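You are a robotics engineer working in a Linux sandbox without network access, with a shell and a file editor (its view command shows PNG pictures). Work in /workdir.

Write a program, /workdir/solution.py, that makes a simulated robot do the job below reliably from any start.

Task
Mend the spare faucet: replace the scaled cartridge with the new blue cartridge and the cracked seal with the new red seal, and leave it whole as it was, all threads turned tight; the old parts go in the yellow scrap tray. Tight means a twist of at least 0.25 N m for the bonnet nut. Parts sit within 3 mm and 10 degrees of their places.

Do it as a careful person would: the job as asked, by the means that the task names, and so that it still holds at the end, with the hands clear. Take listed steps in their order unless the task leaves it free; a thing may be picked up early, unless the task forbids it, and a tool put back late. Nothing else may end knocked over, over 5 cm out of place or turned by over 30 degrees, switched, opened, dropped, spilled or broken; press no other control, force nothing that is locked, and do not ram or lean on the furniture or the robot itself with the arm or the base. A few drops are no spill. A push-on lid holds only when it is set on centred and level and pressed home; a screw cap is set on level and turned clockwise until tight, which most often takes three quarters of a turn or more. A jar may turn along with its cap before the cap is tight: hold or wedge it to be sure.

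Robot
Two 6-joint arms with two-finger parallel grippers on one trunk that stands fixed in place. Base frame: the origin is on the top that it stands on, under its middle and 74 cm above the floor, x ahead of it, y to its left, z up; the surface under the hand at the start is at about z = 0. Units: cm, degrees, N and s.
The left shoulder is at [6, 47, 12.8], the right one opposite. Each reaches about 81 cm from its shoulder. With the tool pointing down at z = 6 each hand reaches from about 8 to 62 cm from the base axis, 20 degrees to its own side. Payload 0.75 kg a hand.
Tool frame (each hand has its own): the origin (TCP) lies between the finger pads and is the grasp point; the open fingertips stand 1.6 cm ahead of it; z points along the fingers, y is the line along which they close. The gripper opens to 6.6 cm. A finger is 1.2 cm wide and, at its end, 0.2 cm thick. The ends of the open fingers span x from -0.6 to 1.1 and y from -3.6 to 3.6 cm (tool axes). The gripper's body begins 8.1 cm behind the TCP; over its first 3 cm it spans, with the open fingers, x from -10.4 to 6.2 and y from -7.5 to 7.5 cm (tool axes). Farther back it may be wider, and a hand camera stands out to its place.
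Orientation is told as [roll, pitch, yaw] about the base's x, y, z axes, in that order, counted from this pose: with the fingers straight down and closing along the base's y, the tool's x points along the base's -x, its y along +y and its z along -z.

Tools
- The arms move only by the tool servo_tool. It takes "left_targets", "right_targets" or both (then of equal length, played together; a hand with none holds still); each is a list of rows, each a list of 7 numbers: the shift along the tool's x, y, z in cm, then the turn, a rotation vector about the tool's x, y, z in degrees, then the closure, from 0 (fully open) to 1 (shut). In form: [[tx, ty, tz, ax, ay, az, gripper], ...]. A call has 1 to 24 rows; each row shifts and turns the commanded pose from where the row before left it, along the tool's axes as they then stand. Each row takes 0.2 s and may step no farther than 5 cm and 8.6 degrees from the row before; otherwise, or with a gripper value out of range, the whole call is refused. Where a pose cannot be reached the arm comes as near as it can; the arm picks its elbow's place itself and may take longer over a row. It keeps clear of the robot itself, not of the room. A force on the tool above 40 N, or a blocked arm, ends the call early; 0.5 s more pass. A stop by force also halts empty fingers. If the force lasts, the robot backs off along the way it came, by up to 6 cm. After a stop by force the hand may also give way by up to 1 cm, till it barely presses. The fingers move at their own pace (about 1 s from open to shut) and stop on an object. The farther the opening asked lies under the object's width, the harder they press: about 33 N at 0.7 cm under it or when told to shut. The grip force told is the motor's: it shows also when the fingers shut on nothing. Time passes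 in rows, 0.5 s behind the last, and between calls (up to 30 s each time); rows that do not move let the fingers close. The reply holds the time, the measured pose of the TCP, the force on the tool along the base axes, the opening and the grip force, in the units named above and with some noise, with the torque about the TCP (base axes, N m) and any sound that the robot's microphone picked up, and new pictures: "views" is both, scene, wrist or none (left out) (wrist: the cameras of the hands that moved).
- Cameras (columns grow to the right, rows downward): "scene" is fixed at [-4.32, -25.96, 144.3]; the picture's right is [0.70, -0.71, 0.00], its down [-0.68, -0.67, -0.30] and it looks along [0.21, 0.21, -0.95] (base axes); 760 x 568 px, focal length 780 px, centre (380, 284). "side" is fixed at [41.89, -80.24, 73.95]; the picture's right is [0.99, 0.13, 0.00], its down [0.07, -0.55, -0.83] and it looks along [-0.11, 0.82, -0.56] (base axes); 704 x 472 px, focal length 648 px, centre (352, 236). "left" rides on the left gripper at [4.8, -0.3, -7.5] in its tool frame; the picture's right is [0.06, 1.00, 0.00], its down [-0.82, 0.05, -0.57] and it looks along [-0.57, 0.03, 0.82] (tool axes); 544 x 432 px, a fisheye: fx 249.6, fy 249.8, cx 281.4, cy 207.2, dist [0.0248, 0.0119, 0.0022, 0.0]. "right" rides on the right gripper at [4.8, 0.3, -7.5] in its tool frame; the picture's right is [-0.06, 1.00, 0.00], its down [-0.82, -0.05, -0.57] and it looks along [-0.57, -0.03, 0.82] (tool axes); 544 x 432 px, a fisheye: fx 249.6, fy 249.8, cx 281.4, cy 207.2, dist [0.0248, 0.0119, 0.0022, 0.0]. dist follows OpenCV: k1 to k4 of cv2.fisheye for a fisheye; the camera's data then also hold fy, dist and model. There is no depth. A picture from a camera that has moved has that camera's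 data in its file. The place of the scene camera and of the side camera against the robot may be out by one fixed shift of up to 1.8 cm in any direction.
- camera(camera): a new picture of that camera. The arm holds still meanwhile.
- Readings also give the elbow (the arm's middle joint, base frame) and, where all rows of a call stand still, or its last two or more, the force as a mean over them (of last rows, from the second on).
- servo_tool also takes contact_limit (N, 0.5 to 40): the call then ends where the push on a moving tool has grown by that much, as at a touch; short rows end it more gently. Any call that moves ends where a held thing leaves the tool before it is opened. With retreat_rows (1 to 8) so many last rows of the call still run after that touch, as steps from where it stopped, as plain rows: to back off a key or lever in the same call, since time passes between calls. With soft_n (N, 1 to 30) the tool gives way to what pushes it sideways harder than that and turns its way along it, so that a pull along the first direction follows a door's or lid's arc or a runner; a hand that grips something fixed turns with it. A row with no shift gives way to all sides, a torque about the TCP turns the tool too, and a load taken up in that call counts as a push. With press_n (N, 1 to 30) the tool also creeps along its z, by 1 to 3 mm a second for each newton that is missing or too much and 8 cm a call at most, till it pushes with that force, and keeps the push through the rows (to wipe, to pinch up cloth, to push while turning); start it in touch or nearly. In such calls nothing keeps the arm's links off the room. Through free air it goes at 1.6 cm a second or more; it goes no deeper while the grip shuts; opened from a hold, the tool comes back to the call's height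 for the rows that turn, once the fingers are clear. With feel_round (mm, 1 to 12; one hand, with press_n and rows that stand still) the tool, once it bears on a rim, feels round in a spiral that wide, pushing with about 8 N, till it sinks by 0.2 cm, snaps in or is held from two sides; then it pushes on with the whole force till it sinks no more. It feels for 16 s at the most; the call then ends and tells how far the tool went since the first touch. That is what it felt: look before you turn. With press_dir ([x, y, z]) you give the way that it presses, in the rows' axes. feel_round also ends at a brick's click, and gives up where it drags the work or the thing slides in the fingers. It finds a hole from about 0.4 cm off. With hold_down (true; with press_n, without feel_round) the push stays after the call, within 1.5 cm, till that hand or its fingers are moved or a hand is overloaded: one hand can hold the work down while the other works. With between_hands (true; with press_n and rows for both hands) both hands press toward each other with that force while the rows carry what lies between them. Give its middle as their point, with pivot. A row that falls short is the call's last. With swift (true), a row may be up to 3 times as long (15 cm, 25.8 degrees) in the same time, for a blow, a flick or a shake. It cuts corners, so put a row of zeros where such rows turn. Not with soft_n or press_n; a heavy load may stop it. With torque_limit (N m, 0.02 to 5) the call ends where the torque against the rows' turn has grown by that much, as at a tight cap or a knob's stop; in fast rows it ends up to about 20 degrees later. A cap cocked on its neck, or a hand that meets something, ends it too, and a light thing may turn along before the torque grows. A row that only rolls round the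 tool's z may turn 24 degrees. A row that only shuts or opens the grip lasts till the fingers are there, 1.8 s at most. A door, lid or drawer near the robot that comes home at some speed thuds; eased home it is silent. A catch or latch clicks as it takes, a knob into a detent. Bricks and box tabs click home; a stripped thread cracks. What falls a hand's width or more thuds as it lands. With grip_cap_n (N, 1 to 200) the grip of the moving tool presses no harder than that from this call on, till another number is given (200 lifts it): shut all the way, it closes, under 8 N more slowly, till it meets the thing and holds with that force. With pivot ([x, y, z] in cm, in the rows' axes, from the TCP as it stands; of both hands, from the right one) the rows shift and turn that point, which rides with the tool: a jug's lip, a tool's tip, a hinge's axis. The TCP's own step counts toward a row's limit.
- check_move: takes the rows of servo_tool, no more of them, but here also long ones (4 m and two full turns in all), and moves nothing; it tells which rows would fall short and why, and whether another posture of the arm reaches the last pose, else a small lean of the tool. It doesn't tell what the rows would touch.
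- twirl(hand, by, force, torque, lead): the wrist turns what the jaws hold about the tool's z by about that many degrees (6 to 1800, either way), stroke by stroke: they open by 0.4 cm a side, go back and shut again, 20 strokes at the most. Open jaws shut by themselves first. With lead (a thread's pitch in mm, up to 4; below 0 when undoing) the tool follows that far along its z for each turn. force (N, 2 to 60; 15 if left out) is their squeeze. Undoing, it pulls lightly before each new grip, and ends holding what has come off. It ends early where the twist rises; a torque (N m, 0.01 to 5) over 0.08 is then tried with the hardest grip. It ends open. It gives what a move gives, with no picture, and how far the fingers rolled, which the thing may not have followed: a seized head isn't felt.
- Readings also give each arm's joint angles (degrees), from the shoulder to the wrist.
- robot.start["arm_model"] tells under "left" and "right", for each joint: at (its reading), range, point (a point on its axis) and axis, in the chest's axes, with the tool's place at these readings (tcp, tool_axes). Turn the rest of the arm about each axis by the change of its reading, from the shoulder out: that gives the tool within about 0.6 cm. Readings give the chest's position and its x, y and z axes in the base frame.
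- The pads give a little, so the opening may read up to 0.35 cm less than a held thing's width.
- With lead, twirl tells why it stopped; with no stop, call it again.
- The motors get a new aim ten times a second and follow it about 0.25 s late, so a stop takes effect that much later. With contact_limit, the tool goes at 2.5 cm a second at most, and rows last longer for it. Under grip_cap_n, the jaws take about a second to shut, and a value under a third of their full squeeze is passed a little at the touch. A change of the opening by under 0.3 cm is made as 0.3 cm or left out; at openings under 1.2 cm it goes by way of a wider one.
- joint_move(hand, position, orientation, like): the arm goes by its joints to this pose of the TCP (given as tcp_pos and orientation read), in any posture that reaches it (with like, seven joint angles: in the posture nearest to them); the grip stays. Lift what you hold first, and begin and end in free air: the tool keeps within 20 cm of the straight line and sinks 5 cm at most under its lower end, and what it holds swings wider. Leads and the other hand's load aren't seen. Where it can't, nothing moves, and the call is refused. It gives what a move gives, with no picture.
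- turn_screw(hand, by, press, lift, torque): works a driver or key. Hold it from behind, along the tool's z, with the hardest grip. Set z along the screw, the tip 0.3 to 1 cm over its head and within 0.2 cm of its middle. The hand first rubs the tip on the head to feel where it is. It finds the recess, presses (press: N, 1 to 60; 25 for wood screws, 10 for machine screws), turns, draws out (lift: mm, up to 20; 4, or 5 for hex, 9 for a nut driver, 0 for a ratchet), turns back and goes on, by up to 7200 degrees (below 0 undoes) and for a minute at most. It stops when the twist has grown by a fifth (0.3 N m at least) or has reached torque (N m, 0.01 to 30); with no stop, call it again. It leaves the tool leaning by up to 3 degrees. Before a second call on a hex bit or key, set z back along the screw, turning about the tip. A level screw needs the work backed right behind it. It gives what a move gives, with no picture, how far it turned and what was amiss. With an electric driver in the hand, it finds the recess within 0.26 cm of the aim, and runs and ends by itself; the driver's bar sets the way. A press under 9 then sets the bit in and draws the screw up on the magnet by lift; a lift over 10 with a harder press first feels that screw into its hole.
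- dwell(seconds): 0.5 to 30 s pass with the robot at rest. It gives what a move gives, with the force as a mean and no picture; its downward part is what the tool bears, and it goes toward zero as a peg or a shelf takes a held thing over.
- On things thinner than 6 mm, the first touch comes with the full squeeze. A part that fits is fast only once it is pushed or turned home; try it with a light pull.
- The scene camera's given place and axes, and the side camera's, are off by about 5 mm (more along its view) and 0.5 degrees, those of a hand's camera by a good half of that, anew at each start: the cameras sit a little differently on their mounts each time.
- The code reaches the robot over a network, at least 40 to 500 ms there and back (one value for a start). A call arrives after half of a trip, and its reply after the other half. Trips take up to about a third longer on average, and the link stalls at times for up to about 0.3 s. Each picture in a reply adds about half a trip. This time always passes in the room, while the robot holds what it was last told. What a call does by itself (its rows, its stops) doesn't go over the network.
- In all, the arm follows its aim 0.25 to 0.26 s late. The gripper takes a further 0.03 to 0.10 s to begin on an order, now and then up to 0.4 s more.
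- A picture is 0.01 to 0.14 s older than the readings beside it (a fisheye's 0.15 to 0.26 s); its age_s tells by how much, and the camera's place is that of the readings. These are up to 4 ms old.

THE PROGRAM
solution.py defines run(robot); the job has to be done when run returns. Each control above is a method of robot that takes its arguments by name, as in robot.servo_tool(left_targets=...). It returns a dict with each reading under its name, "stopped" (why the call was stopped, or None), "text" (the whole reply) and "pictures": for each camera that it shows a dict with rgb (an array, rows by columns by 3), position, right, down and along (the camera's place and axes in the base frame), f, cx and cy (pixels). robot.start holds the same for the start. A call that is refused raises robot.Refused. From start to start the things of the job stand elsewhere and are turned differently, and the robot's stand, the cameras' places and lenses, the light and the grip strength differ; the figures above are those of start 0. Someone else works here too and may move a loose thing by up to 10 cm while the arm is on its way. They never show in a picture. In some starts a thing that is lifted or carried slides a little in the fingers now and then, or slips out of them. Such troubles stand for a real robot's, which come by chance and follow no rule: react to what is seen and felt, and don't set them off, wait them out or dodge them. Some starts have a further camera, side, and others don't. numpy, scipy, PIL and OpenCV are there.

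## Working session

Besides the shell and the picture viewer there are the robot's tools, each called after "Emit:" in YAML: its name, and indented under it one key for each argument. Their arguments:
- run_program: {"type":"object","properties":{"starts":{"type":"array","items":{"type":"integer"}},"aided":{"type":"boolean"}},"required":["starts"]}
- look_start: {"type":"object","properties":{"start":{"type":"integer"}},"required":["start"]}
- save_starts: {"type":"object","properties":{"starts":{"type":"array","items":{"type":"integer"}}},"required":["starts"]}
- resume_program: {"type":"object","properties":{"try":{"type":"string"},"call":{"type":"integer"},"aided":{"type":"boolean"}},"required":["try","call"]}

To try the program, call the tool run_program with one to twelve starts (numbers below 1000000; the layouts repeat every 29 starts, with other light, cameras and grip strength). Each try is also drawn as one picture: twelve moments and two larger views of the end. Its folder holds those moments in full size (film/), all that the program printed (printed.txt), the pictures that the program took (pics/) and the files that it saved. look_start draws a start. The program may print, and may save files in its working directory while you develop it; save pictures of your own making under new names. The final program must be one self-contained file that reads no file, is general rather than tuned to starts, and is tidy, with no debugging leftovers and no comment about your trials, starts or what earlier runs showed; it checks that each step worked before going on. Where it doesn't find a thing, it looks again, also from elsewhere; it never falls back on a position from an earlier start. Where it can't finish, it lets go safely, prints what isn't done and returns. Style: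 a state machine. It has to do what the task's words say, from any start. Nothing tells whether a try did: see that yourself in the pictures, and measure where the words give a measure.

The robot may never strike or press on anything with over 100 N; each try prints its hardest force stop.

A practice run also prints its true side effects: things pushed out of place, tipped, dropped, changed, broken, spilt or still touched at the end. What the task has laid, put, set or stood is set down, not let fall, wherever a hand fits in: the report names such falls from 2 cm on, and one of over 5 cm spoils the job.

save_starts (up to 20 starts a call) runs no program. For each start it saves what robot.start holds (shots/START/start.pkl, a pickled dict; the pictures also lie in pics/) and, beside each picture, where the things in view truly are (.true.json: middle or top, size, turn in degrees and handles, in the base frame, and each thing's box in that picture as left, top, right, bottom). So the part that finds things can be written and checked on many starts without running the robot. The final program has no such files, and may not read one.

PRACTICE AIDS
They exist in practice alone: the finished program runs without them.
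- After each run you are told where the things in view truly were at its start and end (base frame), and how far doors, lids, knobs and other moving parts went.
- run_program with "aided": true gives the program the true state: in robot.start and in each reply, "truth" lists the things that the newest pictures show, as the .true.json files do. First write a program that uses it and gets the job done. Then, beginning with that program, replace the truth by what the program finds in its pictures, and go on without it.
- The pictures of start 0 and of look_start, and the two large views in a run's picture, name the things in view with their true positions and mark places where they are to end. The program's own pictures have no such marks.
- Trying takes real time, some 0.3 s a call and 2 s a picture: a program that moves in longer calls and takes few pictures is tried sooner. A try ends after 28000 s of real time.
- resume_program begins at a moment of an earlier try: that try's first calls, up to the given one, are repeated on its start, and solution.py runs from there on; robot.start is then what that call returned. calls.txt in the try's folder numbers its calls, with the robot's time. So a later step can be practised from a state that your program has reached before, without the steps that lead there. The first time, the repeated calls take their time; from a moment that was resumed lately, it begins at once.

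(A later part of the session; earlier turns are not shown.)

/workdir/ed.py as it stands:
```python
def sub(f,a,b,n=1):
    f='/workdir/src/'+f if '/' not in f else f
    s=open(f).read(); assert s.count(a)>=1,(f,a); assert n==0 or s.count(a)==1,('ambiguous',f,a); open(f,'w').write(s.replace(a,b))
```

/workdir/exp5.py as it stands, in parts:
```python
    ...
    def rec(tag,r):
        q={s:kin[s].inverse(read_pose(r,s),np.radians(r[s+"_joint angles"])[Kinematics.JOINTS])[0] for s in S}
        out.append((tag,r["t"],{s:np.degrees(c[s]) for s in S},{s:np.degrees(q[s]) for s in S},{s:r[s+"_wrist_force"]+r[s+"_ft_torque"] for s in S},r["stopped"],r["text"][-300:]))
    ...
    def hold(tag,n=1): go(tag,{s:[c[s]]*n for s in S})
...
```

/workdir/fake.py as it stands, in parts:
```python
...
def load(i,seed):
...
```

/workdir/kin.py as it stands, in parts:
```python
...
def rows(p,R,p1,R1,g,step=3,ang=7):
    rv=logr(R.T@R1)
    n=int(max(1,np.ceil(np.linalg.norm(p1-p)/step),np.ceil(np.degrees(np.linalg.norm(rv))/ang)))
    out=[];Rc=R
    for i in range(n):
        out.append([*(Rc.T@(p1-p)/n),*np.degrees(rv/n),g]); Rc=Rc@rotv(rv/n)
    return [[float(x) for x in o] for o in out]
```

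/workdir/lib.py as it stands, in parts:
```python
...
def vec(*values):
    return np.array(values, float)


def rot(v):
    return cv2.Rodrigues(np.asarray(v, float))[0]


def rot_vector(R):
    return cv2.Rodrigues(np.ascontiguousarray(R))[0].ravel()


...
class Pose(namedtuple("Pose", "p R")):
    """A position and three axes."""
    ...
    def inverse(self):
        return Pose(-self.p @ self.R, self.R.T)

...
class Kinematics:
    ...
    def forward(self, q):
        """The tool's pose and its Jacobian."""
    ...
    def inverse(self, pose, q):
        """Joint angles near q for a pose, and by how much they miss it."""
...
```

```bash
cd /workdir; cat src/e_bench.py
```

```text
# ---------------------------------------------------------------- what is known about the things

PEGS = vec([-4, 24, 1.7], [-4, -24, 1.7])
TRAY_INSIDE = (-4.5, 4.5, -6.0, 6.0, 0.4)
PAD = vec(0.3, 0, 0.8)
TIP = FINGER[1] * [1, 0, 1]


def blueness(red, green, blue):
    return (blue - np.maximum(red, 0.5 * (red + green))) / (blue + 30)


def redness(red, green, blue):
    return (red - green - np.abs(green - blue)) / (red + 30)


def inside(box, X, margin=0.0):
    return (np.minimum(X[..., 0] - box[0], box[1] - X[..., 0]) > margin) & (np.minimum(X[..., 1] - box[2], box[3] - X[..., 1]) > margin)


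class Part:
    """A thing of the job. `where` is "faucet", "hand", "loose" or None while it is not found, and `pose` counts
    from the faucet, the tool or the work frame accordingly. The point `pad` of the tool takes it `hold` above its
    foot, where it is `width` wide. It must be centred over the faucet from the height `entry` down, has gone in
    when its foot is under `sunk`, and is home at `seat`. While it is held, `up` is that direction of its own which
    is to point up when it is set down, and `detour` tells that it has to be, to be taken anew by a grasp in `wanted`.
    `fell` tells that it left the hand without being set down."""

    def __init__(self, name, solid, width=0.0, hold=0.0, seat=0.0, sunk=0.0, entry=0.0, symmetry=0, new=False):
        self.name, self.solid, self.width, self.hold = name, solid, width, hold
        self.seat, self.sunk, self.entry, self.symmetry, self.new = seat, sunk, entry, symmetry, new
        self.pad, self.squeeze = (vec(0.45, 0, 1.3), 10) if solid is SEAL else (PAD, 200)
        self.tint = {SEAL: redness, CARTRIDGE: blueness}.get(solid)
        self.points = solid.edges[np.unique(np.round(solid.edges[:, :3] / 0.8), axis=0, return_index=True)[1], :3]
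        self.height = solid.edges[:, 2].max()
        self.middle = UP * min(self.height / 2, 2.0)
        self.opening = min(2 * level_length(solid.edges[:, :3][solid.edges[:, 2] < 1]).max() + 1.4, FULL_OPEN)
        self.where, self.pose = (None, None) if new or not seat else ("faucet", upright(z=seat))
        self.up, self.detour, self.wanted, self.fell, self.misfits = UP, False, [], False, 0

    def bulk(self, carrier=upright()):
        return Solid(bulk=self.solid.bulk).moved(carrier @ self.pose)

    def stance(self, up=UP):
        """How it rests over the origin with about this direction of its own pointing up. The lever tips onto its handle."""
        if abs(up[2]) < 0.7:
            R = rot_y(-90) @ rot_z(-bearing(up))
        else:
            R = rot_y(180 if up[2] < 0 else -11 * (self.solid is LEVER))
        return Pose(vec(*-(R @ self.middle)[:2], -(self.solid.edges[:, :3] @ R[2]).min()), R)

    def stances(self):
        """Upright, on its side and upside down, as far as it can rest so."""
        count = {NUT: 3, DOME: 3, CARTRIDGE: 2}.get(self.solid, 1)
        return [self.stance(up) for up in (UP, vec(1, 0, 0), -UP)[:count]]

    def grasp(self, heading, lean):
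        """A tool pose in the part's own frame."""
        R = attitude(heading, lean)
        return Pose(UP * self.hold - R @ self.pad, R)

    def grip(self):
        """How far above its foot the jaws take it and how wide it is there: a lying cartridge by its body."""
        return (2.3, 3.05) if self.solid is CARTRIDGE and self.where == "loose" and self.pose.tilt > 45 else (self.hold, self.width)

    def level_grasps(self, leans):
        """The grasps with level jaws and these leans that suit the loose part as it rests now."""
        if 45 < self.pose.tilt < 135:
            headings = bearing(self.pose.R[:, 2]) + vec(0, 180)
        else:
            headings = self.pose.yaw + np.arange(0, 360, min(self.symmetry, 180) or 15)
        point = self.pose.place(UP * self.grip()[0])
        turns = [attitude(heading, lean) for lean in leans for heading in headings]
        return [self.pose.inverse() @ Pose(point - R @ self.pad, R) for R in turns]

    def righting_grasps(self):
        """The grasps from which a quarter turn about the jaws' line brings a fallen part nearer to upright."""
        return [grasp for grasp in self.level_grasps((52, -38)) if grasp.R[2, 2] < 0 or self.pose.tilt > 135]


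class Bench:
    """Keeps the places of the faucet and the parts, and finds them in views."""

    def __init__(self):
        self.faucet, self.nudge, self.lost, self.snags = upright(), np.zeros(3), False, []
        self.lever = Part("lever", LEVER, 2.8, 1.3, 14.6, 15.3, 15.95, symmetry=360)
        self.dome = Part("dome", DOME, 5.2, 2.5, 9.9, 10.6, 13.0)
        self.nut = Part("bonnet nut", NUT, 4.4, 1.45, 10.3, 11.15, 11.4)
        self.old_seal = Part("cracked seal", SEAL, 2.9, 0.2, 12.27)
        self.old_cartridge = Part("scaled cartridge", CARTRIDGE, 0.9, 6.6, 8.45, symmetry=90)
        self.cartridge = Part("new cartridge", CARTRIDGE, 0.9, 6.6, 8.45, 8.85, 11.3, symmetry=90, new=True)
        self.seal = Part("new seal", SEAL, 2.9, 0.2, 12.27, 12.6, 13.4, new=True)
        self.tray = Part("tray", TRAY, symmetry=180)
        self.parts = [self.lever, self.dome, self.nut, self.old_seal, self.old_cartridge, self.cartridge, self.seal, self.tray]

    def at(self, where, but=None):
        return [part for part in self.parts if part.where == where and part is not but]

    def axis(self):
        """The faucet's pose as the last close view showed it."""
        return self.faucet.plus(self.nudge)

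    def pose_of(self, part):
        return self.axis() @ part.pose if part.where == "faucet" else part.pose

    def column(self):
        return sum((part.solid.moved(part.pose) for part in self.at("faucet")), BODY)

    def top(self):
        return self.column().edges[:, 2].max()

    def loose_bulk(self, but=None):
        return sum((part.bulk() for part in self.at("loose", but) if part is not self.tray), Solid())

    def faucet_bulk(self, but=None):
        body = Solid(bulk=BODY.bulk + [lambda X: (np.abs(X - [-1.5, 0, 2.2]) < [8.4, 7.4, 1.4]).all(-1)])
        return sum((part.bulk(self.axis()) for part in self.at("faucet", but)), body.moved(self.axis()))

    def obstacles(self, but=None):
        """Points on everything that stands up from the board."""
        pegs = [peg + 0.6 * UP for peg in PEGS if not (but and but.where == "loose" and level_length(peg - but.pose.p) < 1.2)]
        points = [self.faucet.place(np.vstack([BODY.edges[::29, :3], SLAB_RIM[0][::2]])), *pegs, *self.snags]
        return np.vstack(points + [self.pose_of(part).place(part.points) for part in self.at("faucet", but) + self.at("loose", but)])

    def in_tray(self, p, margin=0.0):
        return self.tray.pose is not None and inside(TRAY_INSIDE, self.tray.pose.local(p), margin)

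    def scrapped(self, part):
        return part.where == "loose" and self.in_tray(part.pose.place(part.middle), 0.8)

    def ground(self, p, part=None):
        """The height of what a part would stand on here."""
        if part is not self.tray and inside(SLAB, self.faucet.local(p)):
            return SLAB[4]
        if part is not self.tray and self.in_tray(p):
            return self.tray.pose.p[2] + TRAY_INSIDE[4]
        if part and part.solid is SEAL and level_length(PEGS - p).min() < 1.2:
            return PEGS[0, 2]
        return BOARD[4] * inside(BOARD, p)

    def side_spots(self, sign):
        """Places on one side of the faucet: on the board, and on the table in front of it."""
        spots = grid(np.arange(-9, 13.1, 1.5), sign * np.arange(10, 27.1, 1.4), [BOARD[4]])
        spots = [p for p in spots if not self.in_tray(p, -1) and not inside(SLAB, self.faucet.local(p))]
        return spots + list(grid([-16, -19], sign * np.arange(10, 29, 3), [0]))

    def tray_spots(self):
        return list(self.tray.pose.place(grid(np.arange(-2, 2.1, 1.0), np.arange(-3.5, 3.6, 1.0), [TRAY_INSIDE[4]])))

    # ---- sighting things that are about where they were

    def sight_faucet(self, view, cover=Solid()):
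        """Tells whether the faucet shows where the landmarks put it."""
        pose, share = fit_solid(view, self.column(), self.faucet, doubt_of([0.15, 0.15, 0.12], [0.1, 0.1, 0.4]), cover)
        shift, slab_seen = pose.p - self.faucet.p, view.marks[1:].sum() > 20
        dbg("  faucet %.2f" % share, self.faucet.p[:2], "%.1f" % self.faucet.yaw, "shift", shift, truth_faucet())  # DEV
        if share > 0.33:
            self.nudge = shift * (0.5 if slab_seen else 1.0)
        self.lost = share < 0.2 and not slab_seen
        return not self.lost

    def sight_loose(self, view, part, slack=0.5):
        cover = self.loose_bulk(part) + self.faucet_bulk()
        turn = vec(0.3, 0.3, 4.0) if part.pose.tilt < 5 else vec(1.5, 1.5, 4.0)
        pose, share = fit_solid(view, part.solid, part.pose, doubt_of([slack, slack, 0.2], turn), cover)
        dbg("  loose", part.name, "%.2f" % share, pose.p, "%.0f/%.0f" % (pose.yaw, pose.tilt), "moved", pose.p - part.pose.p, truth_part(part))  # DEV
        if share > 0.33:
            part.pose = pose
        return share > 0.33

    def sight_held(self, view, arm):
        """Renews a held part's pose, which may have slid or turned between the pads; tells whether it shows."""
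        part, view = arm.held, view.posed(arm.mount)
        cover = Solid(bulk=self.faucet_bulk().bulk).moved(arm.pose().inverse())

        def tried(turn, slack):
            pivot = Pose(part.pad, rot_y(turn)) @ upright(*-part.pad)
            doubt = doubt_of([0.12, 0.05, 0.12], [0.8, 2.0, 1.0], (pivot @ part.pose).p - part.pad)
            return fit_solid(view, part.solid, pivot @ part.pose, doubt * slack, cover)

        pose, share = tried(0, 1)
        for enough, turns in ((0.5, [0]), (0.35, range(-120, 121, 15))):
            if share < enough:
                slid = max((tried(turn, [4, 1, 4, 1, 5, 2]) for turn in turns), key=lambda fit: fit[1])
                pose, share = slid if slid[1] > max(share + 0.08, 0.8 * enough) else (pose, share)
        dbg("  held", part.name, "%.2f" % share, (arm.pose() @ pose).p, "tilt %.1f" % (arm.pose() @ pose).tilt, "slid", pose.p - part.pose.p, truth_part(part))  # DEV
        if share > 0.28:
            part.pose = pose
        return share > 0.28

    def sight_lug(self, view, pose):
        """Seen from the side, how much more clearly a cartridge's lug shows along the pose's x than against it."""
        cover = self.faucet_bulk() + Solid(bulk=CARTRIDGE.bulk).moved(pose)
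        doubt = doubt_of([0.02] * 3, [0.1, 0.1, 1.5])
        along, against = (scan_solid(view, LUG, pose @ upright(yaw=yaw), doubt, cover, 200)[1] for yaw in (0, 180))
        dbg("  lug %.2f %.2f yaw %.0f" % (along, against, pose.yaw), truth_part(self.cartridge))  # DEV
        return along - against

    def sight_seal(self, view, seal):
        """Tells whether a seal lies round the cartridge's collar: the new one is red, the old one greyer than the collar."""
        axis = self.axis().p
        arc = np.array([rot_z(bearing(view.pose.p - axis) + turn)[:, 0] for turn in range(-90, 91, 6)])
        ring, collar = (view.project(axis + radius * arc + z * UP) for radius, z in ((1.27, 12.6), (0.76, 13.38)))
        dbg("  seal red", np.percentile(redness(*sample(view.soft, ring).T), [25, 50, 75]), truth_part(seal))  # DEV
        if seal.new:
            return np.percentile(redness(*sample(view.soft, ring).T), 75) > 0.15
        return np.percentile(sample(view.warmth, ring), 25) < np.median(sample(view.warmth, collar)) - 0.02

    def gauge(self, view, part, low, high, cover=Solid(), slack=1.0):
        """The height of a part's foot on the faucet's axis, and how well it shows there."""
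        axis, cover = self.axis(), cover + self.faucet_bulk(part)
        doubt = doubt_of([0.06 * slack, 0.06 * slack, 0.2], [slack, slack, 1.5 * slack])
        fits = [fit_solid(view, part.solid, axis @ upright(z=z), doubt, cover) for z in np.arange(low, high + 0.3, 0.6)]
        pose, share = max(fits, key=lambda fit: fit[1])
        dbg("  gauge", part.name, "%.2f" % share, axis.local(pose.p), "tilt %.1f" % pose.tilt, truth_part(part))  # DEV
        return axis.local(pose.p)[2], share

    # ---- searching

    def tinted_spots(self, views, part):
        """Where small patches of the part's colour show in the views, the clearest first."""
        xs, ys, window = np.arange(-32, 22, 0.4), np.arange(-72, 34, 0.4), np.ones((13, 13), np.uint8)
        cells, total = grid(xs, ys, [2.3]).reshape(len(xs), len(ys), 3), 0
        for view in views:
            tint = np.maximum(part.tint(*cv2.split(view.soft)) - 0.03, 0) * view.clear
            strength = sample(tint, view.project(cells))
            total = total + cv2.GaussianBlur(strength, (0, 0), 3.0) - 3 * cv2.GaussianBlur(strength, (0, 0), 12.0)
        peaks = (total == cv2.dilate(total, window)) & (total > 0.008) & inside((-32, BOARD[1] + 1, -48, 14), cells)
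        dbg("  spots", part.name, np.sort(total[peaks])[::-1][:4], cells[peaks][np.argsort(-total[peaks])[:1]], truth_part(part))  # DEV
        return list(cells[peaks][np.argsort(-total[peaks])[:3]])

    def grounded(self, view, part, pose):
        """The pose, slid along the line of sight till the part rests on what is under it."""
        middle = pose.place(part.middle)
        rise = self.ground(middle, part) - pose.place(part.solid.edges[:, :3])[:, 2].min()
        return pose.plus((view.pose.p - middle) * rise / (view.pose.p - middle)[2])

    def right_colour(self, view, part, pose):
        """Tells a new part from its old twin."""
        if part.tint is None:
            return True
        level = np.percentile(part.tint(*sample(view.soft, view.project(pose.place(part.points * [0.84, 0.84, 1]))).T), 75)
        return level > 0.03 if part.new else level < 0.15

    def search(self, view, part, centre, radius):
        """Tries the part all round a place, in each stance; returns the best pose and the share of its edges seen there."""
        cover, fits = self.loose_bulk(part) + self.faucet_bulk(), [(upright(*centre), 0.0)]
        spots = np.vstack([centre + grid(*[np.arange(-12, 12.1, 2.0)] * 2, [0]), PEGS])
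        spots = [vec(p[0], p[1], self.ground(p, part)) for p in spots if level_length(p - centre) <= radius]
        for stance in part.stances():
            lying = 45 < stance.tilt < 135
            if lying and max(share for _, share in fits) > 0.55:
                continue
            poses = [upright(*p, yaw) @ stance for p in spots for yaw in range(0, 360 if lying else part.symmetry or 1, 15)]
            poses = [pose for pose in poses if not any(test(pose.place(part.points)).any() for test in cover.bulk)]
            scans = [scan_solid(view, part.solid, pose, doubt_of([0.9, 0.9, 0.2], [0.3, 0.3, 6.0]), cover, 400) for pose in poses]
            best = [pose for pose, _ in sorted(scans, key=lambda scan: -scan[1]) if self.right_colour(view, part, pose)][:6]
            doubt = doubt_of([0.3, 0.3, 0.2], [0.3, 0.3, 5.0])
            fits += [fit_solid(view, part.solid, self.grounded(view, part, pose), doubt, cover) for pose in best]
            dbg("  SEARCH", part.name, radius, round(stance.tilt), *["%.2f %s %.0f" % (s, p.p, p.yaw) for p, s in sorted(fits[-len(best):], key=lambda f: -f[1])[:2]], truth_part(part))  # DEV
        return max(fits, key=lambda fit: fit[1])

    def search_faucet(self, view):
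        faucet, quality = find_slab(view, self.faucet)
        dbg("  SLAB search", faucet.p, faucet.yaw, quality)  # DEV
        if quality > 0.35 and view.marks[1:].sum() < 20:
            self.faucet = faucet
        self.nudge, self.lost = np.zeros(3), False

    def search_tray(self, view):
        """Looks for the tray by its colour and where it last was; tells whether it shows."""
        tray, (pose, quality) = self.tray, find_tray(view)
        guesses = [pose, pose @ upright(yaw=90)] * int(quality > 0.3) + ([tray.pose] if tray.pose else [])
        doubt, cover = doubt_of([0.8, 0.8, 0.1], [0.3, 0.3, 5.0]), self.loose_bulk() + self.faucet_bulk()
        fits = [fit_solid(view, TRAY, guess.at_height(self.ground(guess.p, tray)), doubt, cover) for guess in guesses]
        dbg("  TRAY %.2f" % quality, *["%.2f %s %.0f" % (s, p.p, p.yaw) for p, s in fits], truth_part(tray))  # DEV
        pose, share = max(fits, key=lambda fit: fit[1], default=(None, 0.0))
        if share > 0.42:
            tray.where, tray.pose = "loose", pose
        return share > 0.42
```

```bash
cd /workdir; cat exp5.py; cat /tmp/t.py; cat dev_tail.py; cat build.py; cat sec.sh
```

```text
def run(robot):
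    import pickle
    S=("left","right"); kin={s:Kinematics(robot.start,s) for s in S}; rng=np.random.RandomState(START)
    cur={s:read_pose(robot.start,s) for s in S}; c={s:kin[s].inverse(cur[s],kin[s].home)[0] for s in S}; out=[]
    def rec(tag,r):
        q={s:kin[s].inverse(read_pose(r,s),np.radians(r[s+"_joint angles"])[Kinematics.JOINTS])[0] for s in S}
        out.append((tag,r["t"],{s:np.degrees(c[s]) for s in S},{s:np.degrees(q[s]) for s in S},{s:r[s+"_wrist_force"]+r[s+"_ft_torque"] for s in S},r["stopped"],r["text"][-300:]))
    def go(tag,seq):
        rows={s:[] for s in S}
        for s in S:
            for q in seq[s]:
                step=cur[s].inverse()@kin[s].forward(q)[0]; cur[s]=cur[s]@step; c[s]=q
                rows[s].append([float(v) for v in (*step.p,*np.degrees(rot_vector(step.R)),0.3)])
        rec(tag,robot.servo_tool(left_targets=rows["left"],right_targets=rows["right"]))
    def hold(tag,n=1): go(tag,{s:[c[s]]*n for s in S})
    base={s:kin[s].inverse(Pose(vec(54,30*k,24),attitude(-20*k,25)),c[s])[0] for s,k in zip(S,(1,-1))}
    go("in",{s:np.linspace(c[s],base[s],21)[1:] for s in S})
    for k in range(4):
        d={s:np.radians(4)*rng.choice([-1,1],6) for s in S}
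        go("away",{s:np.linspace(c[s],base[s]+d[s],5)[1:] for s in S})
        go("long",{s:np.linspace(c[s],base[s],5)[1:] for s in S})
        for _ in range(5): rec("creep",robot.dwell(seconds=0.5))
    A=np.radians([0.45,1.5,1.1,0.5,0.5,0.7]); P=vec(1,-0.85,0.7,-0.55,0.4,-0.25,0.12,0)
    W=np.radians([0.6,1.5,1.2,0.8,0.8,0.8])
    for tag in ("step","ramp","d1","d2","d3"):
        for k in range(9):
            seq={}
            for s in S:
                g=base[s]+W*rng.uniform(-1,1,6); sg=rng.choice([-1,1],6)
                seq[s]={"step":[g],"ramp":np.linspace(c[s],g,7)[1:],"d1":[g+sg*A*p for p in P],"d2":[g+1.4*sg*A*p for p in P],"d3":[g+sg*A*p for p in np.repeat(P,2)]}[tag]
            go(tag,seq); hold(tag+"_hold")
    for _ in range(6): hold("quiet")
    for _ in range(4): rec("dwell",robot.dwell(seconds=1.5))
    pickle.dump(out,open("probe.pkl","wb"))
import sys; sys.path.insert(0,'/workdir')
import fake, os
L,f=fake.load(0,None); f.dwell=lambda seconds:f.rep()
_s=f.servo_tool
def two(left_targets=None,right_targets=None):
    _s(left_targets=left_targets); return _s(right_targets=right_targets)
f.servo_tool=two; 
_r=f.rep
os.chdir('/tmp'); L.run(f); print(f.notes,f.t)
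def entered(job, state):
    dbg("######", state, job.visits[state], "t", max([h.reply["t"] for h in job.hands.values()], default=0), "#%d" % NCALL[0])
    LOG.append(("note", "state " + state))
_run = run
def run(robot):
    learn(robot.start)
    try:
        _run(robot)
    except Exception:
        dbg(traceback.format_exc()); print(traceback.format_exc()[-200:])
    dump(robot)
import sys,glob,re
# build.py dev <extra file> | final
mode=sys.argv[1]; parts=[open(f).read() for f in sorted(glob.glob('/workdir/src/*.py'))]
if mode!='final':
    parts.insert(1,open('/workdir/dev_head.py').read())
    for f in sys.argv[2:]: parts.append('\n\n'+open(f).read())
src=''.join(parts)
if mode=='final': src=''.join(l for l in src.splitlines(True) if '# DEV' not in l)
compile(src,'solution.py','exec')
open('/workdir/solution.py' if mode!='lib' else '/workdir/lib.py','w').write(src)
sec () 
{ 
    awk -v s="$2" -v n="$3" '/^######/{on=($2==s && (n==0 || $3==n))} on' runs/$1/dbg.txt | grep -v "marks\|check \|mount" | cut -c1-${4:-190}
}
```

```bash
cd /workdir; python3 - <<'E'
from ed import sub
sub('exp5.py','''                step=cur[s].inverse()@kin[s].forward(q)[0]; cur[s]=cur[s]@step; c[s]=q
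''','''                step=cur[s].inverse()@kin[s].forward(q)[0]
                f=min(1,4.9/max(np.linalg.norm(step.p),1e-6),8.4/max(np.degrees(np.linalg.norm(rot_vector(step.R))),1e-6))
                if f<1: step=Pose(step.p*f,rot(rot_vector(step.R)*f)); q=kin[s].inverse(cur[s]@step,q)[0]
                cur[s]=cur[s]@step; c[s]=q
''')
sub('exp5.py','vec(54,30*k,24)','vec(46,22*k,22)')
E
python3 build.py dev exp5.py && OMP_NUM_THREADS=1 python3 /tmp/t.py 2>&1 | tail -5 | cut -c1-600
```

```text
    ~~^^^^^^^^^^^^^^^^^^^^^^^^^^^
  File "/workdir/fake.py", line 43, in servo_tool
    assert np.linalg.norm(r[:3])<=5 and np.linalg.norm(r[3:6])<=(24 if r[3]==r[4]==0 else 8.6) and 0<=r[6]<=1,r
           ^^^^^^^^^^^^^^^^^^^^^^^^^^^^^^^^^^^^^^^^^^^^^^^^^^^^^^^^^^^^^^^^^^^^^^^^^^^^^^^^^^^^^^^^^^^^^^^^^^
AssertionError: [-0.8762533890022155, -0.5354655968048121, 6.066883680951818, -0.49110696035208534, -0.3383512400204271, 0.08742182910520291, 0.3]Traceback (most recent call last):
  File "<stdin>", line 2, in <module>
  File "/workdir/ed.py", line 3, in sub
    s=open(f).read(); assert s.count(a)>=1,(f,a); assert n==0 or s.count(a)==1,('ambiguous',f,a); open(f,'w').write(s.replace(a,b))
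      ~~~~^^^
FileNotFoundError: [Errno 2] No such file or directory: '/workdir/src/exp5.py'
```

```bash
cd /workdir; python3 - <<'E'
s=open('exp5.py').read()
s=s.replace('''                step=cur[s].inverse()@kin[s].forward(q)[0]; cur[s]=cur[s]@step; c[s]=q
''','''                step=cur[s].inverse()@kin[s].forward(q)[0]
                f=min(1,4.9/max(np.linalg.norm(step.p),1e-6),8.4/max(np.degrees(np.linalg.norm(rot_vector(step.R))),1e-6))
                if f<1: step=Pose(step.p*f,rot(rot_vector(step.R)*f)); q=kin[s].inverse(cur[s]@step,q)[0]
                cur[s]=cur[s]@step; c[s]=q
''').replace('vec(54,30*k,24)','vec(42,26*k,27)')
open('exp5.py','w').write(s)
E
python3 build.py dev exp5.py && OMP_NUM_THREADS=1 python3 /tmp/t.py 2>&1 | tail -5 | cut -c1-600
```

```text
[] 307.5999999999941
```

Emit:
run_program:
  starts: [0,2,4,30]
  aided: true

```text
start 0: the program ran to its end; ended at 221 s after 129 calls; force stops 0; side effects: none; picture: runs/012_start0/film.png
truly, at the start (base frame, cm): new blue cartridge middle [25.0, -24.6, 3.8], turned 138.0 degrees; new red seal middle [30.5, -14.0, 1.9], turned 90.0 degrees; faucet dome middle [34.5, 10.0, 12.0], turned -90.0 degrees; spare faucet lever middle [31.3, 10.0, 15.8], turned -90.0 degrees; yellow scrap tray inside top [42.5, 30.5, 1.3], turned 90.0 degrees; blue t-shirt middle [33.3, -50.6, 3.2], its own corners (two of the hem, then the upper outer ends) [[25.4, -51.0, 0.1], [32.6, -50.2, 0.1], [38.2, -60.4, 0.1], [27.8, -42.9, 0.1]], the middle of its top edge [41.7, -52.9, 0.5], 21% lying open; spare faucet body middle [33.0, 10.0, 6.1], turned -90.0 degrees; faucet parts board middle [36.5, 10.0, 1.2], turned -90.0 degrees; yellow scrap tray middle [42.5, 30.5, 2.2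], turned -90.0 degrees; faucet leaflet middle [62.7, 10.2, 13.3], turned -86.0 degrees; dental floss pack middle [40.5, 52.0, 1.2], turned -98.0 degrees
truly, at the end (base frame, cm): new blue cartridge middle [25.0, -24.6, 3.8], turned 138.0 degrees; new red seal middle [30.5, -14.0, 1.9], turned 90.0 degrees; faucet dome middle [34.5, 10.0, 12.0], turned -90.0 degrees; spare faucet lever middle [31.3, 10.0, 15.8], turned -90.0 degrees; scaled cartridge middle [34.7, 10.0, 12.2], turned -90.0 degrees; yellow scrap tray inside top [42.5, 30.5, 1.3], turned 90.0 degrees; yellow scrap tray middle [42.5, 30.5, 2.2], turned -90.0 degrees; spare faucet body middle [33.0, 10.0, 6.1], turned -90.0 degrees; faucet parts board middle [36.5, 10.0, 1.2], turned -90.0 degrees; faucet leaflet middle [62.7, 10.2, 13.3], turned -86.0 degrees; dental floss pack middle [40.5, 52.0, 1.2], turned -98.0 degrees; blue t-shirt middle [33.3, -50.6, 3.2], its own corners (two of the hem, then the upper outer ends) [[25.4, -51.0, 0.1], [32.6, -50.2, 0.1], [38.2, -60.4, 0.1], [27.8, -42.9, 0.1]], the middle of its top edge [41.7, -52.9, 0.5], 21% lying open

start 2: the program ran to its end; ended at 187 s after 129 calls; force stops 0; side effects: none; picture: runs/012_start2/film.png
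truly, at the start (base frame, cm): new blue cartridge middle [36.7, -20.5, 4.7], turned -109.0 degrees; new red seal middle [30.5, -29.0, 1.9], turned 90.0 degrees; faucet dome middle [34.5, -5.0, 12.0], turned -90.0 degrees; spare faucet lever middle [31.4, -5.0, 15.8], turned -90.0 degrees; yellow scrap tray inside top [42.5, 15.5, 1.3], turned 90.0 degrees; spare faucet body middle [33.0, -5.0, 6.1], turned -90.0 degrees; faucet parts board middle [36.5, -5.0, 1.2], turned -90.0 degrees; yellow scrap tray middle [42.5, 15.5, 2.2], turned -90.0 degrees; faucet leaflet middle [61.8, -5.2, 13.3], turned -91.0 degrees; dental floss pack middle [40.5, 37.0, 1.2], turned -98.0 degrees
truly, at the end (base frame, cm): new blue cartridge middle [36.7, -20.5, 4.7], turned -109.0 degrees; new red seal middle [30.5, -29.0, 1.9], turned 90.0 degrees; faucet dome middle [34.5, -5.0, 12.0], turned -90.0 degrees; spare faucet lever middle [31.4, -5.0, 15.8], turned -90.0 degrees; scaled cartridge middle [34.7, -5.0, 12.2], turned -90.0 degrees; yellow scrap tray inside top [42.5, 15.5, 1.3], turned 90.0 degrees; yellow scrap tray middle [42.5, 15.5, 2.2], turned -90.0 degrees; dental floss pack middle [40.5, 37.0, 1.2], turned -98.0 degrees; spare faucet body middle [33.0, -5.0, 6.1], turned -90.0 degrees; faucet parts board middle [36.5, -5.0, 1.2], turned -90.0 degrees; faucet leaflet middle [61.8, -5.2, 13.3], turned -91.0 degrees

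start 4: the program ran to its end; ended at 199 s after 129 calls; force stops 0; side effects: none; picture: runs/012_start4/film.png
truly, at the start (base frame, cm): new blue cartridge middle [17.6, -18.0, 1.4], turned 84.0 degrees; new red seal middle [30.5, -19.0, 1.9], turned 90.0 degrees; faucet dome middle [34.5, 5.0, 12.0], turned -90.0 degrees; spare faucet lever middle [31.3, 5.0, 15.8], turned -90.0 degrees; yellow scrap tray inside top [42.5, 25.5, 1.3], turned 90.0 degrees; spare faucet body middle [33.0, 5.0, 6.1], turned -90.0 degrees; faucet parts board middle [36.5, 5.0, 1.2], turned -90.0 degrees; yellow scrap tray middle [42.5, 25.5, 2.2], turned -90.0 degrees; faucet leaflet middle [61.3, 5.6, 13.3], turned -90.0 degrees
truly, at the end (base frame, cm): new blue cartridge middle [17.6, -18.0, 1.4], turned 84.0 degrees; new red seal middle [30.5, -19.0, 1.9], turned 90.0 degrees; faucet dome middle [34.5, 5.0, 12.0], turned -90.0 degrees; spare faucet lever middle [31.3, 5.0, 15.8], turned -90.0 degrees; scaled cartridge middle [34.7, 5.0, 12.2], turned -90.0 degrees; yellow scrap tray inside top [42.5, 25.5, 1.3], turned 90.0 degrees; yellow scrap tray middle [42.5, 25.5, 2.2], turned -90.0 degrees; dental floss pack middle [40.5, 47.0, 1.2], turned -98.0 degrees; blue t-shirt middle [33.3, -55.6, 3.2], its own corners (two of the hem, then the upper outer ends) [[25.4, -56.0, 0.1], [32.6, -55.2, 0.1], [38.3, -65.4, 0.1], [27.8, -47.9, 0.1]], the middle of its top edge [41.7, -57.8, 0.5], 21% lying open; spare faucet body middle [33.0, 5.0, 6.1], turned -90.0 degrees; faucet leaflet middle [61.3, 5.6, 13.3], turned -90.0 degrees; faucet parts board middle [36.5, 5.0, 1.2], turned -90.0 degrees

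start 30: the program ran to its end; ended at 231 s after 129 calls; force stops 0; side effects: none; picture: runs/012_start30/film.png
truly, at the start (base frame, cm): new blue cartridge middle [37.5, -11.0, 4.7], turned 28.0 degrees; new red seal middle [25.5, -24.0, 1.9], turned 90.0 degrees; faucet dome middle [29.5, 0.0, 12.0], turned -90.0 degrees; spare faucet lever middle [26.3, 0.0, 15.8], turned -90.0 degrees; yellow scrap tray inside top [37.5, 20.5, 1.3], turned 90.0 degrees; spare faucet body middle [28.0, 0.0, 6.1], turned -90.0 degrees; faucet parts board middle [31.5, 0.0, 1.2], turned -90.0 degrees; yellow scrap tray middle [37.5, 20.5, 2.2], turned -90.0 degrees; faucet leaflet middle [58.5, 0.0, 13.3], turned -90.0 degrees; dental floss pack middle [35.5, 42.0, 1.2], turned -98.0 degrees
truly, at the end (base frame, cm): new blue cartridge middle [37.5, -11.0, 4.7], turned 28.0 degrees; new red seal middle [25.5, -24.0, 1.9], turned 90.0 degrees; faucet dome middle [29.5, 0.0, 12.0], turned -90.0 degrees; spare faucet lever middle [26.3, 0.0, 15.8], turned -90.0 degrees; yellow scrap tray inside top [37.5, 20.5, 1.3], turned 90.0 degrees; yellow scrap tray middle [37.5, 20.5, 2.2], turned -90.0 degrees; dental floss pack middle [35.5, 42.0, 1.2], turned -98.0 degrees; faucet leaflet middle [58.5, 0.0, 13.3], turned -90.0 degrees; spare faucet body middle [28.0, 0.0, 6.1], turned -90.0 degrees; faucet parts board middle [31.5, 0.0, 1.2], turned -90.0 degrees; blue t-shirt middle [28.3, -60.6, 3.2], its own corners (two of the hem, then the upper outer ends) [[20.4, -61.0, 0.1], [27.6, -60.2, 0.1], [33.2, -70.4, 0.1], [22.8, -52.9, 0.1]], the middle of its top edge [36.7, -62.9, 0.5], 21% lying open
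```

```bash
cd /workdir; cat > pr.py <<'E'
import pickle,numpy as np,glob
np.set_printoptions(precision=2,suppress=True,linewidth=200)
D={f.split('/')[1]:pickle.load(open(f,'rb')) for f in sorted(glob.glob('runs/012_start*/probe.pkl'))}
if __name__=='__main__':
  for k,o in D.items():
    for s in('left','right'):
        print(k,s)
        tags=[]
        for r in o:
            if r[0] not in tags: tags.append(r[0])
        for t in tags:
            if t in('in','away'): continue
            e=np.array([r[3][s]-r[2][s] for r in o if r[0]==t])
            print('  %-10s n%2d mean'%(t,len(e)),e.mean(0),'sd',e.std(0))
E
python3 pr.py | head -70
```

```text
012_start0 left
  long       n 4 mean [-0.33  1.05  0.05  0.24  0.23 -0.13] sd [0.16 0.31 0.55 0.23 0.64 0.08]
  creep      n20 mean [-0.27  0.99 -0.07  0.19  0.28 -0.03] sd [0.16 0.31 0.45 0.23 0.58 0.08]
  step       n 9 mean [  19.2  -142.83   62.26   59.21 -205.77   -8.71] sd [ 54.16  72.73  28.4   52.33 147.84  46.85]
  step_hold  n 9 mean [ -34.68 -243.19   62.94  148.22 -239.37   -3.82] sd [ 44.05 156.63  26.29 138.02 223.69 153.27]
  ramp       n 9 mean [   1.14 -150.44   80.41  -13.19  -56.26  -96.  ] sd [130.29  92.19   9.75 129.95 112.05 183.77]
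  ramp_hold  n 9 mean [ -85.8  -299.88   82.24 -134.71  -62.35   71.43] sd [ 73.77 125.72   4.26 230.25 119.41 162.78]
  d1         n 9 mean [  -7.71 -116.11   78.14 -101.49  -79.57 -156.83] sd [126.42 106.41   8.9   83.22 125.05 172.14]
  d1_hold    n 9 mean [-108.69 -268.61   77.51  -63.37 -122.26 -146.78] sd [ 73.84 102.18  14.89 114.31 119.11 236.9 ]
  d2         n 9 mean [ -40.84 -134.67   62.67 -124.01 -121.87  -71.41] sd [127.11 120.32  23.29  69.63 138.21 187.17]
  d2_hold    n 9 mean [-123.57 -304.65   80.08 -236.81 -134.17   85.43] sd [ 82.97 106.45   1.61 137.87 252.93 264.24]
  d3         n 9 mean [  -9.19  -97.17   37.71  -56.37 -215.69    8.53] sd [117.83 115.27  39.84  91.72  92.23 105.31]
  d3_hold    n 9 mean [ -76.43 -265.16   65.54  -93.43 -182.48  140.92] sd [ 58.35  93.85  19.5   77.85 134.33 205.81]
  quiet      n 6 mean [-102.05 -860.74   82.63 -208.42   38.8   327.29] sd [ 60.7  318.27   1.3  104.23 159.14 166.26]
  dwell      n 4 mean [ -216.65 -1340.36    84.41  -212.82   184.51    -3.74] sd [0.05 0.02 0.09 0.18 0.03 0.1 ]
012_start0 right
  long       n 4 mean [ 0.05  0.58  0.81 -0.31  0.1  -0.04] sd [0.32 0.43 0.78 0.22 0.61 0.29]
  creep      n20 mean [ 0.09  0.54  0.69 -0.36 -0.    0.04] sd [0.28 0.39 0.77 0.17 0.65 0.24]
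  step       n 9 mean [ -38.33 -117.62   55.41  123.59   75.27  144.28] sd [24.52 65.09 31.76 71.5  42.6  76.88]
  step_hold  n 9 mean [  6.08 -23.56  25.22 122.16 121.01 241.34] sd [16.94 26.31 22.59 90.13 84.38 98.88]
  ramp       n 9 mean [  17.69 -122.96   57.84   42.3    49.54   20.79] sd [ 71.33  70.7   37.25  67.42  31.39 223.08]
  ramp_hold  n 9 mean [  18.46 -271.18   61.17   52.28   18.13    5.51] sd [ 80.91 149.52  38.54  90.28 246.55 210.49]
  d1         n 9 mean [  43.15 -169.03   81.3    72.54   58.11  -69.17] sd [ 74.05   5.79   2.15  91.78  23.19 225.62]
  d1_hold    n 9 mean [  34.44 -348.25   81.46   76.39    5.16  -78.14] sd [ 94.29   6.05   1.3   89.48 335.93 215.72]
  d2         n 9 mean [  14.36 -161.92   77.41   60.71   58.05    2.36] sd [ 84.36  10.2    6.9   73.19  13.3  246.02]
  d2_hold    n 9 mean [  -7.57 -327.53   81.48   98.28  -12.34  -15.61] sd [126.02  56.33   1.91 125.12 289.28 238.31]
  d3         n 9 mean [  37.49 -168.46   79.85   61.     59.83  -63.13] sd [ 80.25   8.33   5.86  76.16  30.16 237.12]
  d3_hold    n 9 mean [  55.44 -325.03   79.67   -2.07 -130.48  -62.49] sd [ 91.19  61.87   4.7   84.18 259.01 268.64]
  quiet      n 6 mean [  114.51  -979.23    80.89    -3.05 -1641.89  -267.69] sd [  3.48 304.97   1.19   2.25 649.87   3.21]
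  dwell      n 4 mean [  117.63 -1427.66    79.35    -4.96 -2564.24  -264.78] sd [0.01 0.01 0.05 0.01 0.04 0.01]
012_start2 left
  long       n 4 mean [ 1.21  0.43  1.31 -0.07 -1.19  1.7 ] sd [2.4  0.88 0.96 1.05 1.74 2.67]
  creep      n20 mean [ 1.2   0.45  1.27 -0.12 -1.22  1.72] sd [2.45 0.9  1.   1.26 1.81 2.87]
  step       n 9 mean [  82.27  -16.21   37.98  -23.26   32.58 -288.77] sd [1.22 2.4  3.38 1.76 1.33 2.44]
  step_hold  n 9 mean [  -9.65   -8.94   -5.19    7.45   10.48 -375.61] sd [1.57 1.1  2.24 0.17 1.17 0.81]
  ramp       n 9 mean [  42.3  -121.16   57.02   70.06   19.77  -63.17] sd [ 48.66  92.35  41.63 111.87  19.63 173.3 ]
  ramp_hold  n 9 mean [  62.01 -262.58   57.07   87.51 -188.69 -120.16] sd [ 49.78 195.21  41.68 148.16 165.72 133.12]
  d1         n 9 mean [  70.09 -177.43   86.43   89.91   22.78 -115.07] sd [ 45.04  53.36   1.   117.84  20.17 204.71]
  d1_hold    n 9 mean [  98.84 -379.04   84.05   89.69 -239.96 -240.86] sd [ 27.37  84.36   7.34 137.01 171.12  70.67]
  d2         n 9 mean [  55.06 -182.72   86.51  111.74   20.17  -62.08] sd [ 49.51  48.05   0.88 114.02  17.63 210.89]
  d2_hold    n 9 mean [  82.37 -383.79   85.61  154.44 -239.17 -160.69] sd [ 34.86  79.1    1.94 162.28 125.06 133.1 ]
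  d3         n 9 mean [  67.82 -176.43   86.56   89.13   24.94 -113.11] sd [ 46.6   49.85   0.84 117.13  15.75 206.49]
  d3_hold    n 9 mean [  95.83 -381.55   86.56  123.82 -288.96 -190.12] sd [ 28.82  81.52   0.73 165.65 125.77 133.87]
  quiet      n 6 mean [  117.9   -939.06    86.58   -16.18 -1585.83  -299.73] sd [  2.8  310.09   1.     1.39 644.79   3.51]
  dwell      n 4 mean [  120.84 -1391.43    88.33   -17.96 -2553.12  -296.05] sd [0.01 0.02 0.06 0.02 0.03 0.02]
012_start2 right
  long       n 4 mean [-0.2   0.03  0.33  0.69 -0.11 -0.06] sd [0.26 0.55 1.24 0.21 0.48 0.4 ]
  creep      n20 mean [-0.2   0.03  0.36  0.7  -0.11 -0.07] sd [0.27 0.49 1.16 0.22 0.56 0.39]
  step       n 9 mean [  13.74 -170.07   61.17  142.64  -17.82   82.15] sd [ 25.27 100.    32.99  86.25  93.66  65.21]
  step_hold  n 9 mean [ -53.61 -138.32  -71.06  126.4   -92.2    63.86] sd [ 86.55 116.17 144.4  186.68  66.46  84.52]
  ramp       n 9 mean [  19.89 -101.93   62.29  103.32  -39.67  -23.98] sd [ 60.52  37.95  22.71  85.51 130.01 173.44]
  ramp_hold  n 9 mean [  23.95 -121.08   65.5   125.54   45.34  -49.03] sd [ 67.51  51.77  23.41 155.53 115.56 175.82]
  d1         n 9 mean [  15.09 -116.09   67.26  130.45  -75.46   24.07] sd [ 64.23  15.78   7.84  63.75 146.97 153.1 ]
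  d1_hold    n 9 mean [  36.9  -133.81   71.12  156.65  -27.    -32.02] sd [ 67.95  20.02   6.98 128.39 188.62 175.72]
  d2         n 9 mean [  28.91 -114.97   68.85  131.69 -144.41   33.61] sd [ 63.44  12.19   7.87  45.19 153.87  97.91]
  d2_hold    n 9 mean [  18.7  -139.82   75.59  140.09 -101.97   49.78] sd [ 70.04  22.15   2.42 142.26 168.72 213.26]
  d3         n 9 mean [  14.75 -120.     67.92  119.47  -37.67   -5.17] sd [ 63.51  11.59   7.49  72.88 130.52 186.18]
  d3_hold    n 9 mean [  35.74 -130.47   69.63  144.56   47.22  -48.02] sd [ 69.14  23.04   7.39 139.18 130.63 176.83]
  quiet      n 6 mean [  28.85 -132.55   70.95   60.62  103.85 -286.66] sd [ 70.12  17.9    7.94  67.8  109.22 242.79]
  dwell      n 4 mean [  98.23 -110.19   70.23  111.2    80.36 -611.99] sd [0.02 0.04 0.09 0.02 0.04 0.02]
012_start30 left
  long       n 4 mean [ 0.04  0.64 -0.23  0.49  0.22  0.06] sd [0.47 0.6  1.26 0.27 0.44 0.58]
  creep      n20 mean [ 0.06  0.56 -0.26  0.46  0.25  0.11] sd [0.49 0.56 1.16 0.25 0.49 0.59]
  step       n 9 mean [  67.    -59.49   58.22   -9.72   31.03 -244.93] sd [ 35.91  32.05  30.47   5.9   17.59 130.93]
  step_hold  n 9 mean [   0.65   -3.94    7.55    0.29   -4.3  -280.29] sd [ 10.36   4.    16.58   4.96  12.19 156.  ]
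  ramp       n 9 mean [ 19.07 -71.6   60.47  11.85 -43.71 -91.6 ] sd [ 60.2   42.98  23.36  43.6   88.37 147.13]
  ramp_hold  n 9 mean [  31.3   -77.87   45.95  -44.82  -61.14 -150.62] sd [ 59.15  36.58  35.45 105.78  79.3  254.49]
  d1         n 9 mean [ 33.69 -75.54  57.    25.73 -44.8  -88.74] sd [ 61.54  60.28  23.19  66.14  98.43 175.18]
  d1_hold    n 9 mean [  20.15 -105.35   69.39   -5.86  -57.62 -178.45] sd [ 61.77   4.27  10.21 111.05  36.78 302.6 ]
  d2         n 9 mean [ 20.16 -88.24  67.15  25.61 -27.19 -97.02] sd [ 62.3   56.62  13.3   59.76  64.85 172.12]
```

```bash
cd /workdir; python3 - <<'E'
s=open('exp5.py').read()
a=s.index("                step=cur[s]"); b=s.index("                rows[s].append")
s=s[:a]+"                new=kin[s].forward(q)[0]; step=cur[s].inverse()@new; cur[s]=new; c[s]=q\n"+s[b:]
s=s.replace('for _ in range(5): rec("creep"','for _ in range(3): rec("creep"').replace('for k in range(9):','for k in range(6 if tag=="d3" else 8):').replace('range(6): hold("quiet")','range(4): hold("quiet")').replace('range(4): rec("dwell"','range(3): rec("dwell"')
s=s.replace('A=np.radians([0.45,1.5,1.1,0.5,0.5,0.7])','A=np.radians([0.35,1.3,0.9,0.45,0.45,0.6])')
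open('exp5.py','w').write(s)
E
python3 build.py dev exp5.py && OMP_NUM_THREADS=1 python3 /tmp/t.py 2>&1 | tail -5 | cut -c1-600
python3 - <<'E'
import pickle,numpy as np
o=pickle.load(open('/tmp/probe.pkl','rb'))
print(len(o), max(np.abs(r[3][s]-r[2][s]).max() for r in o for s in('left','right')))
E
```

```text
[] 256.3999999999953
104 0.06694466493265239
```

Emit:
run_program:
  starts: [0,2,4]
  aided: true

```text
start 0: the program ran to its end; ended at 175 s after 104 calls; force stops 0; side effects: none; picture: runs/013_start0/film.png
truly, at the start (base frame, cm): new blue cartridge middle [25.0, -24.6, 3.8], turned 138.0 degrees; new red seal middle [30.5, -14.0, 1.9], turned 90.0 degrees; faucet dome middle [34.5, 10.0, 12.0], turned -90.0 degrees; spare faucet lever middle [31.3, 10.0, 15.8], turned -90.0 degrees; yellow scrap tray inside top [42.5, 30.5, 1.3], turned 90.0 degrees; blue t-shirt middle [33.3, -50.6, 3.2], its own corners (two of the hem, then the upper outer ends) [[25.4, -51.0, 0.1], [32.6, -50.2, 0.1], [38.2, -60.4, 0.1], [27.8, -42.9, 0.1]], the middle of its top edge [41.7, -52.9, 0.5], 21% lying open; spare faucet body middle [33.0, 10.0, 6.1], turned -90.0 degrees; faucet parts board middle [36.5, 10.0, 1.2], turned -90.0 degrees; yellow scrap tray middle [42.5, 30.5, 2.2], turned -90.0 degrees; faucet leaflet middle [62.7, 10.2, 13.3], turned -86.0 degrees; dental floss pack middle [40.5, 52.0, 1.2], turned -98.0 degrees
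truly, at the end (base frame, cm): new blue cartridge middle [25.0, -24.6, 3.8], turned 138.0 degrees; new red seal middle [30.5, -14.0, 1.9], turned 90.0 degrees; faucet dome middle [34.5, 10.0, 12.0], turned -90.0 degrees; spare faucet lever middle [31.3, 10.0, 15.8], turned -90.0 degrees; scaled cartridge middle [34.7, 10.0, 12.2], turned -90.0 degrees; yellow scrap tray inside top [42.5, 30.5, 1.3], turned 90.0 degrees; yellow scrap tray middle [42.5, 30.5, 2.2], turned -90.0 degrees; spare faucet body middle [33.0, 10.0, 6.1], turned -90.0 degrees; faucet parts board middle [36.5, 10.0, 1.2], turned -90.0 degrees; faucet leaflet middle [62.7, 10.2, 13.3], turned -86.0 degrees; blue t-shirt middle [33.3, -50.6, 3.2], its own corners (two of the hem, then the upper outer ends) [[25.4, -51.0, 0.1], [32.6, -50.2, 0.1], [38.2, -60.4, 0.1], [27.8, -42.9, 0.1]], the middle of its top edge [41.7, -52.9, 0.5], 21% lying open; dental floss pack middle [40.5, 52.0, 1.2], turned -98.0 degrees

start 2: the program ran to its end; ended at 148 s after 104 calls; force stops 0; side effects: none; picture: runs/013_start2/film.png
truly, at the start (base frame, cm): new blue cartridge middle [36.7, -20.5, 4.7], turned -109.0 degrees; new red seal middle [30.5, -29.0, 1.9], turned 90.0 degrees; faucet dome middle [34.5, -5.0, 12.0], turned -90.0 degrees; spare faucet lever middle [31.4, -5.0, 15.8], turned -90.0 degrees; yellow scrap tray inside top [42.5, 15.5, 1.3], turned 90.0 degrees; spare faucet body middle [33.0, -5.0, 6.1], turned -90.0 degrees; faucet parts board middle [36.5, -5.0, 1.2], turned -90.0 degrees; yellow scrap tray middle [42.5, 15.5, 2.2], turned -90.0 degrees; faucet leaflet middle [61.8, -5.2, 13.3], turned -91.0 degrees; dental floss pack middle [40.5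, 37.0, 1.2], turned -98.0 degrees
truly, at the end (base frame, cm): new blue cartridge middle [36.7, -20.5, 4.7], turned -109.0 degrees; new red seal middle [30.5, -29.0, 1.9], turned 90.0 degrees; faucet dome middle [34.5, -5.0, 12.0], turned -90.0 degrees; spare faucet lever middle [31.4, -5.0, 15.8], turned -90.0 degrees; scaled cartridge middle [34.7, -5.0, 12.2], turned -90.0 degrees; yellow scrap tray inside top [42.5, 15.5, 1.3], turned 90.0 degrees; yellow scrap tray middle [42.5, 15.5, 2.2], turned -90.0 degrees; dental floss pack middle [40.5, 37.0, 1.2], turned -98.0 degrees; spare faucet body middle [33.0, -5.0, 6.1], turned -90.0 degrees; faucet leaflet middle [61.8, -5.2, 13.3], turned -91.0 degrees; faucet parts board middle [36.5, -5.0, 1.2], turned -90.0 degrees

start 4: the program ran to its end; ended at 157 s after 104 calls; force stops 0; side effects: none; picture: runs/013_start4/film.png
truly, at the start (base frame, cm): new blue cartridge middle [17.6, -18.0, 1.4], turned 84.0 degrees; new red seal middle [30.5, -19.0, 1.9], turned 90.0 degrees; faucet dome middle [34.5, 5.0, 12.0], turned -90.0 degrees; spare faucet lever middle [31.3, 5.0, 15.8], turned -90.0 degrees; yellow scrap tray inside top [42.5, 25.5, 1.3], turned 90.0 degrees; spare faucet body middle [33.0, 5.0, 6.1], turned -90.0 degrees; faucet parts board middle [36.5, 5.0, 1.2], turned -90.0 degrees; yellow scrap tray middle [42.5, 25.5, 2.2], turned -90.0 degrees; faucet leaflet middle [61.3, 5.6, 13.3], turned -90.0 degrees
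truly, at the end (base frame, cm): new blue cartridge middle [17.6, -18.0, 1.4], turned 84.0 degrees; new red seal middle [30.5, -19.0, 1.9], turned 90.0 degrees; faucet dome middle [34.5, 5.0, 12.0], turned -90.0 degrees; spare faucet lever middle [31.3, 5.0, 15.8], turned -90.0 degrees; scaled cartridge middle [34.7, 5.0, 12.2], turned -90.0 degrees; yellow scrap tray inside top [42.5, 25.5, 1.3], turned 90.0 degrees; yellow scrap tray middle [42.5, 25.5, 2.2], turned -90.0 degrees; spare faucet body middle [33.0, 5.0, 6.1], turned -90.0 degrees; dental floss pack middle [40.5, 47.0, 1.2], turned -98.0 degrees; faucet leaflet middle [61.3, 5.6, 13.3], turned -90.0 degrees; faucet parts board middle [36.5, 5.0, 1.2], turned -90.0 degrees; blue t-shirt middle [33.3, -55.6, 3.2], its own corners (two of the hem, then the upper outer ends) [[25.4, -56.0, 0.1], [32.6, -55.2, 0.1], [38.3, -65.4, 0.1], [27.8, -47.9, 0.1]], the middle of its top edge [41.7, -57.8, 0.5], 21% lying open
```

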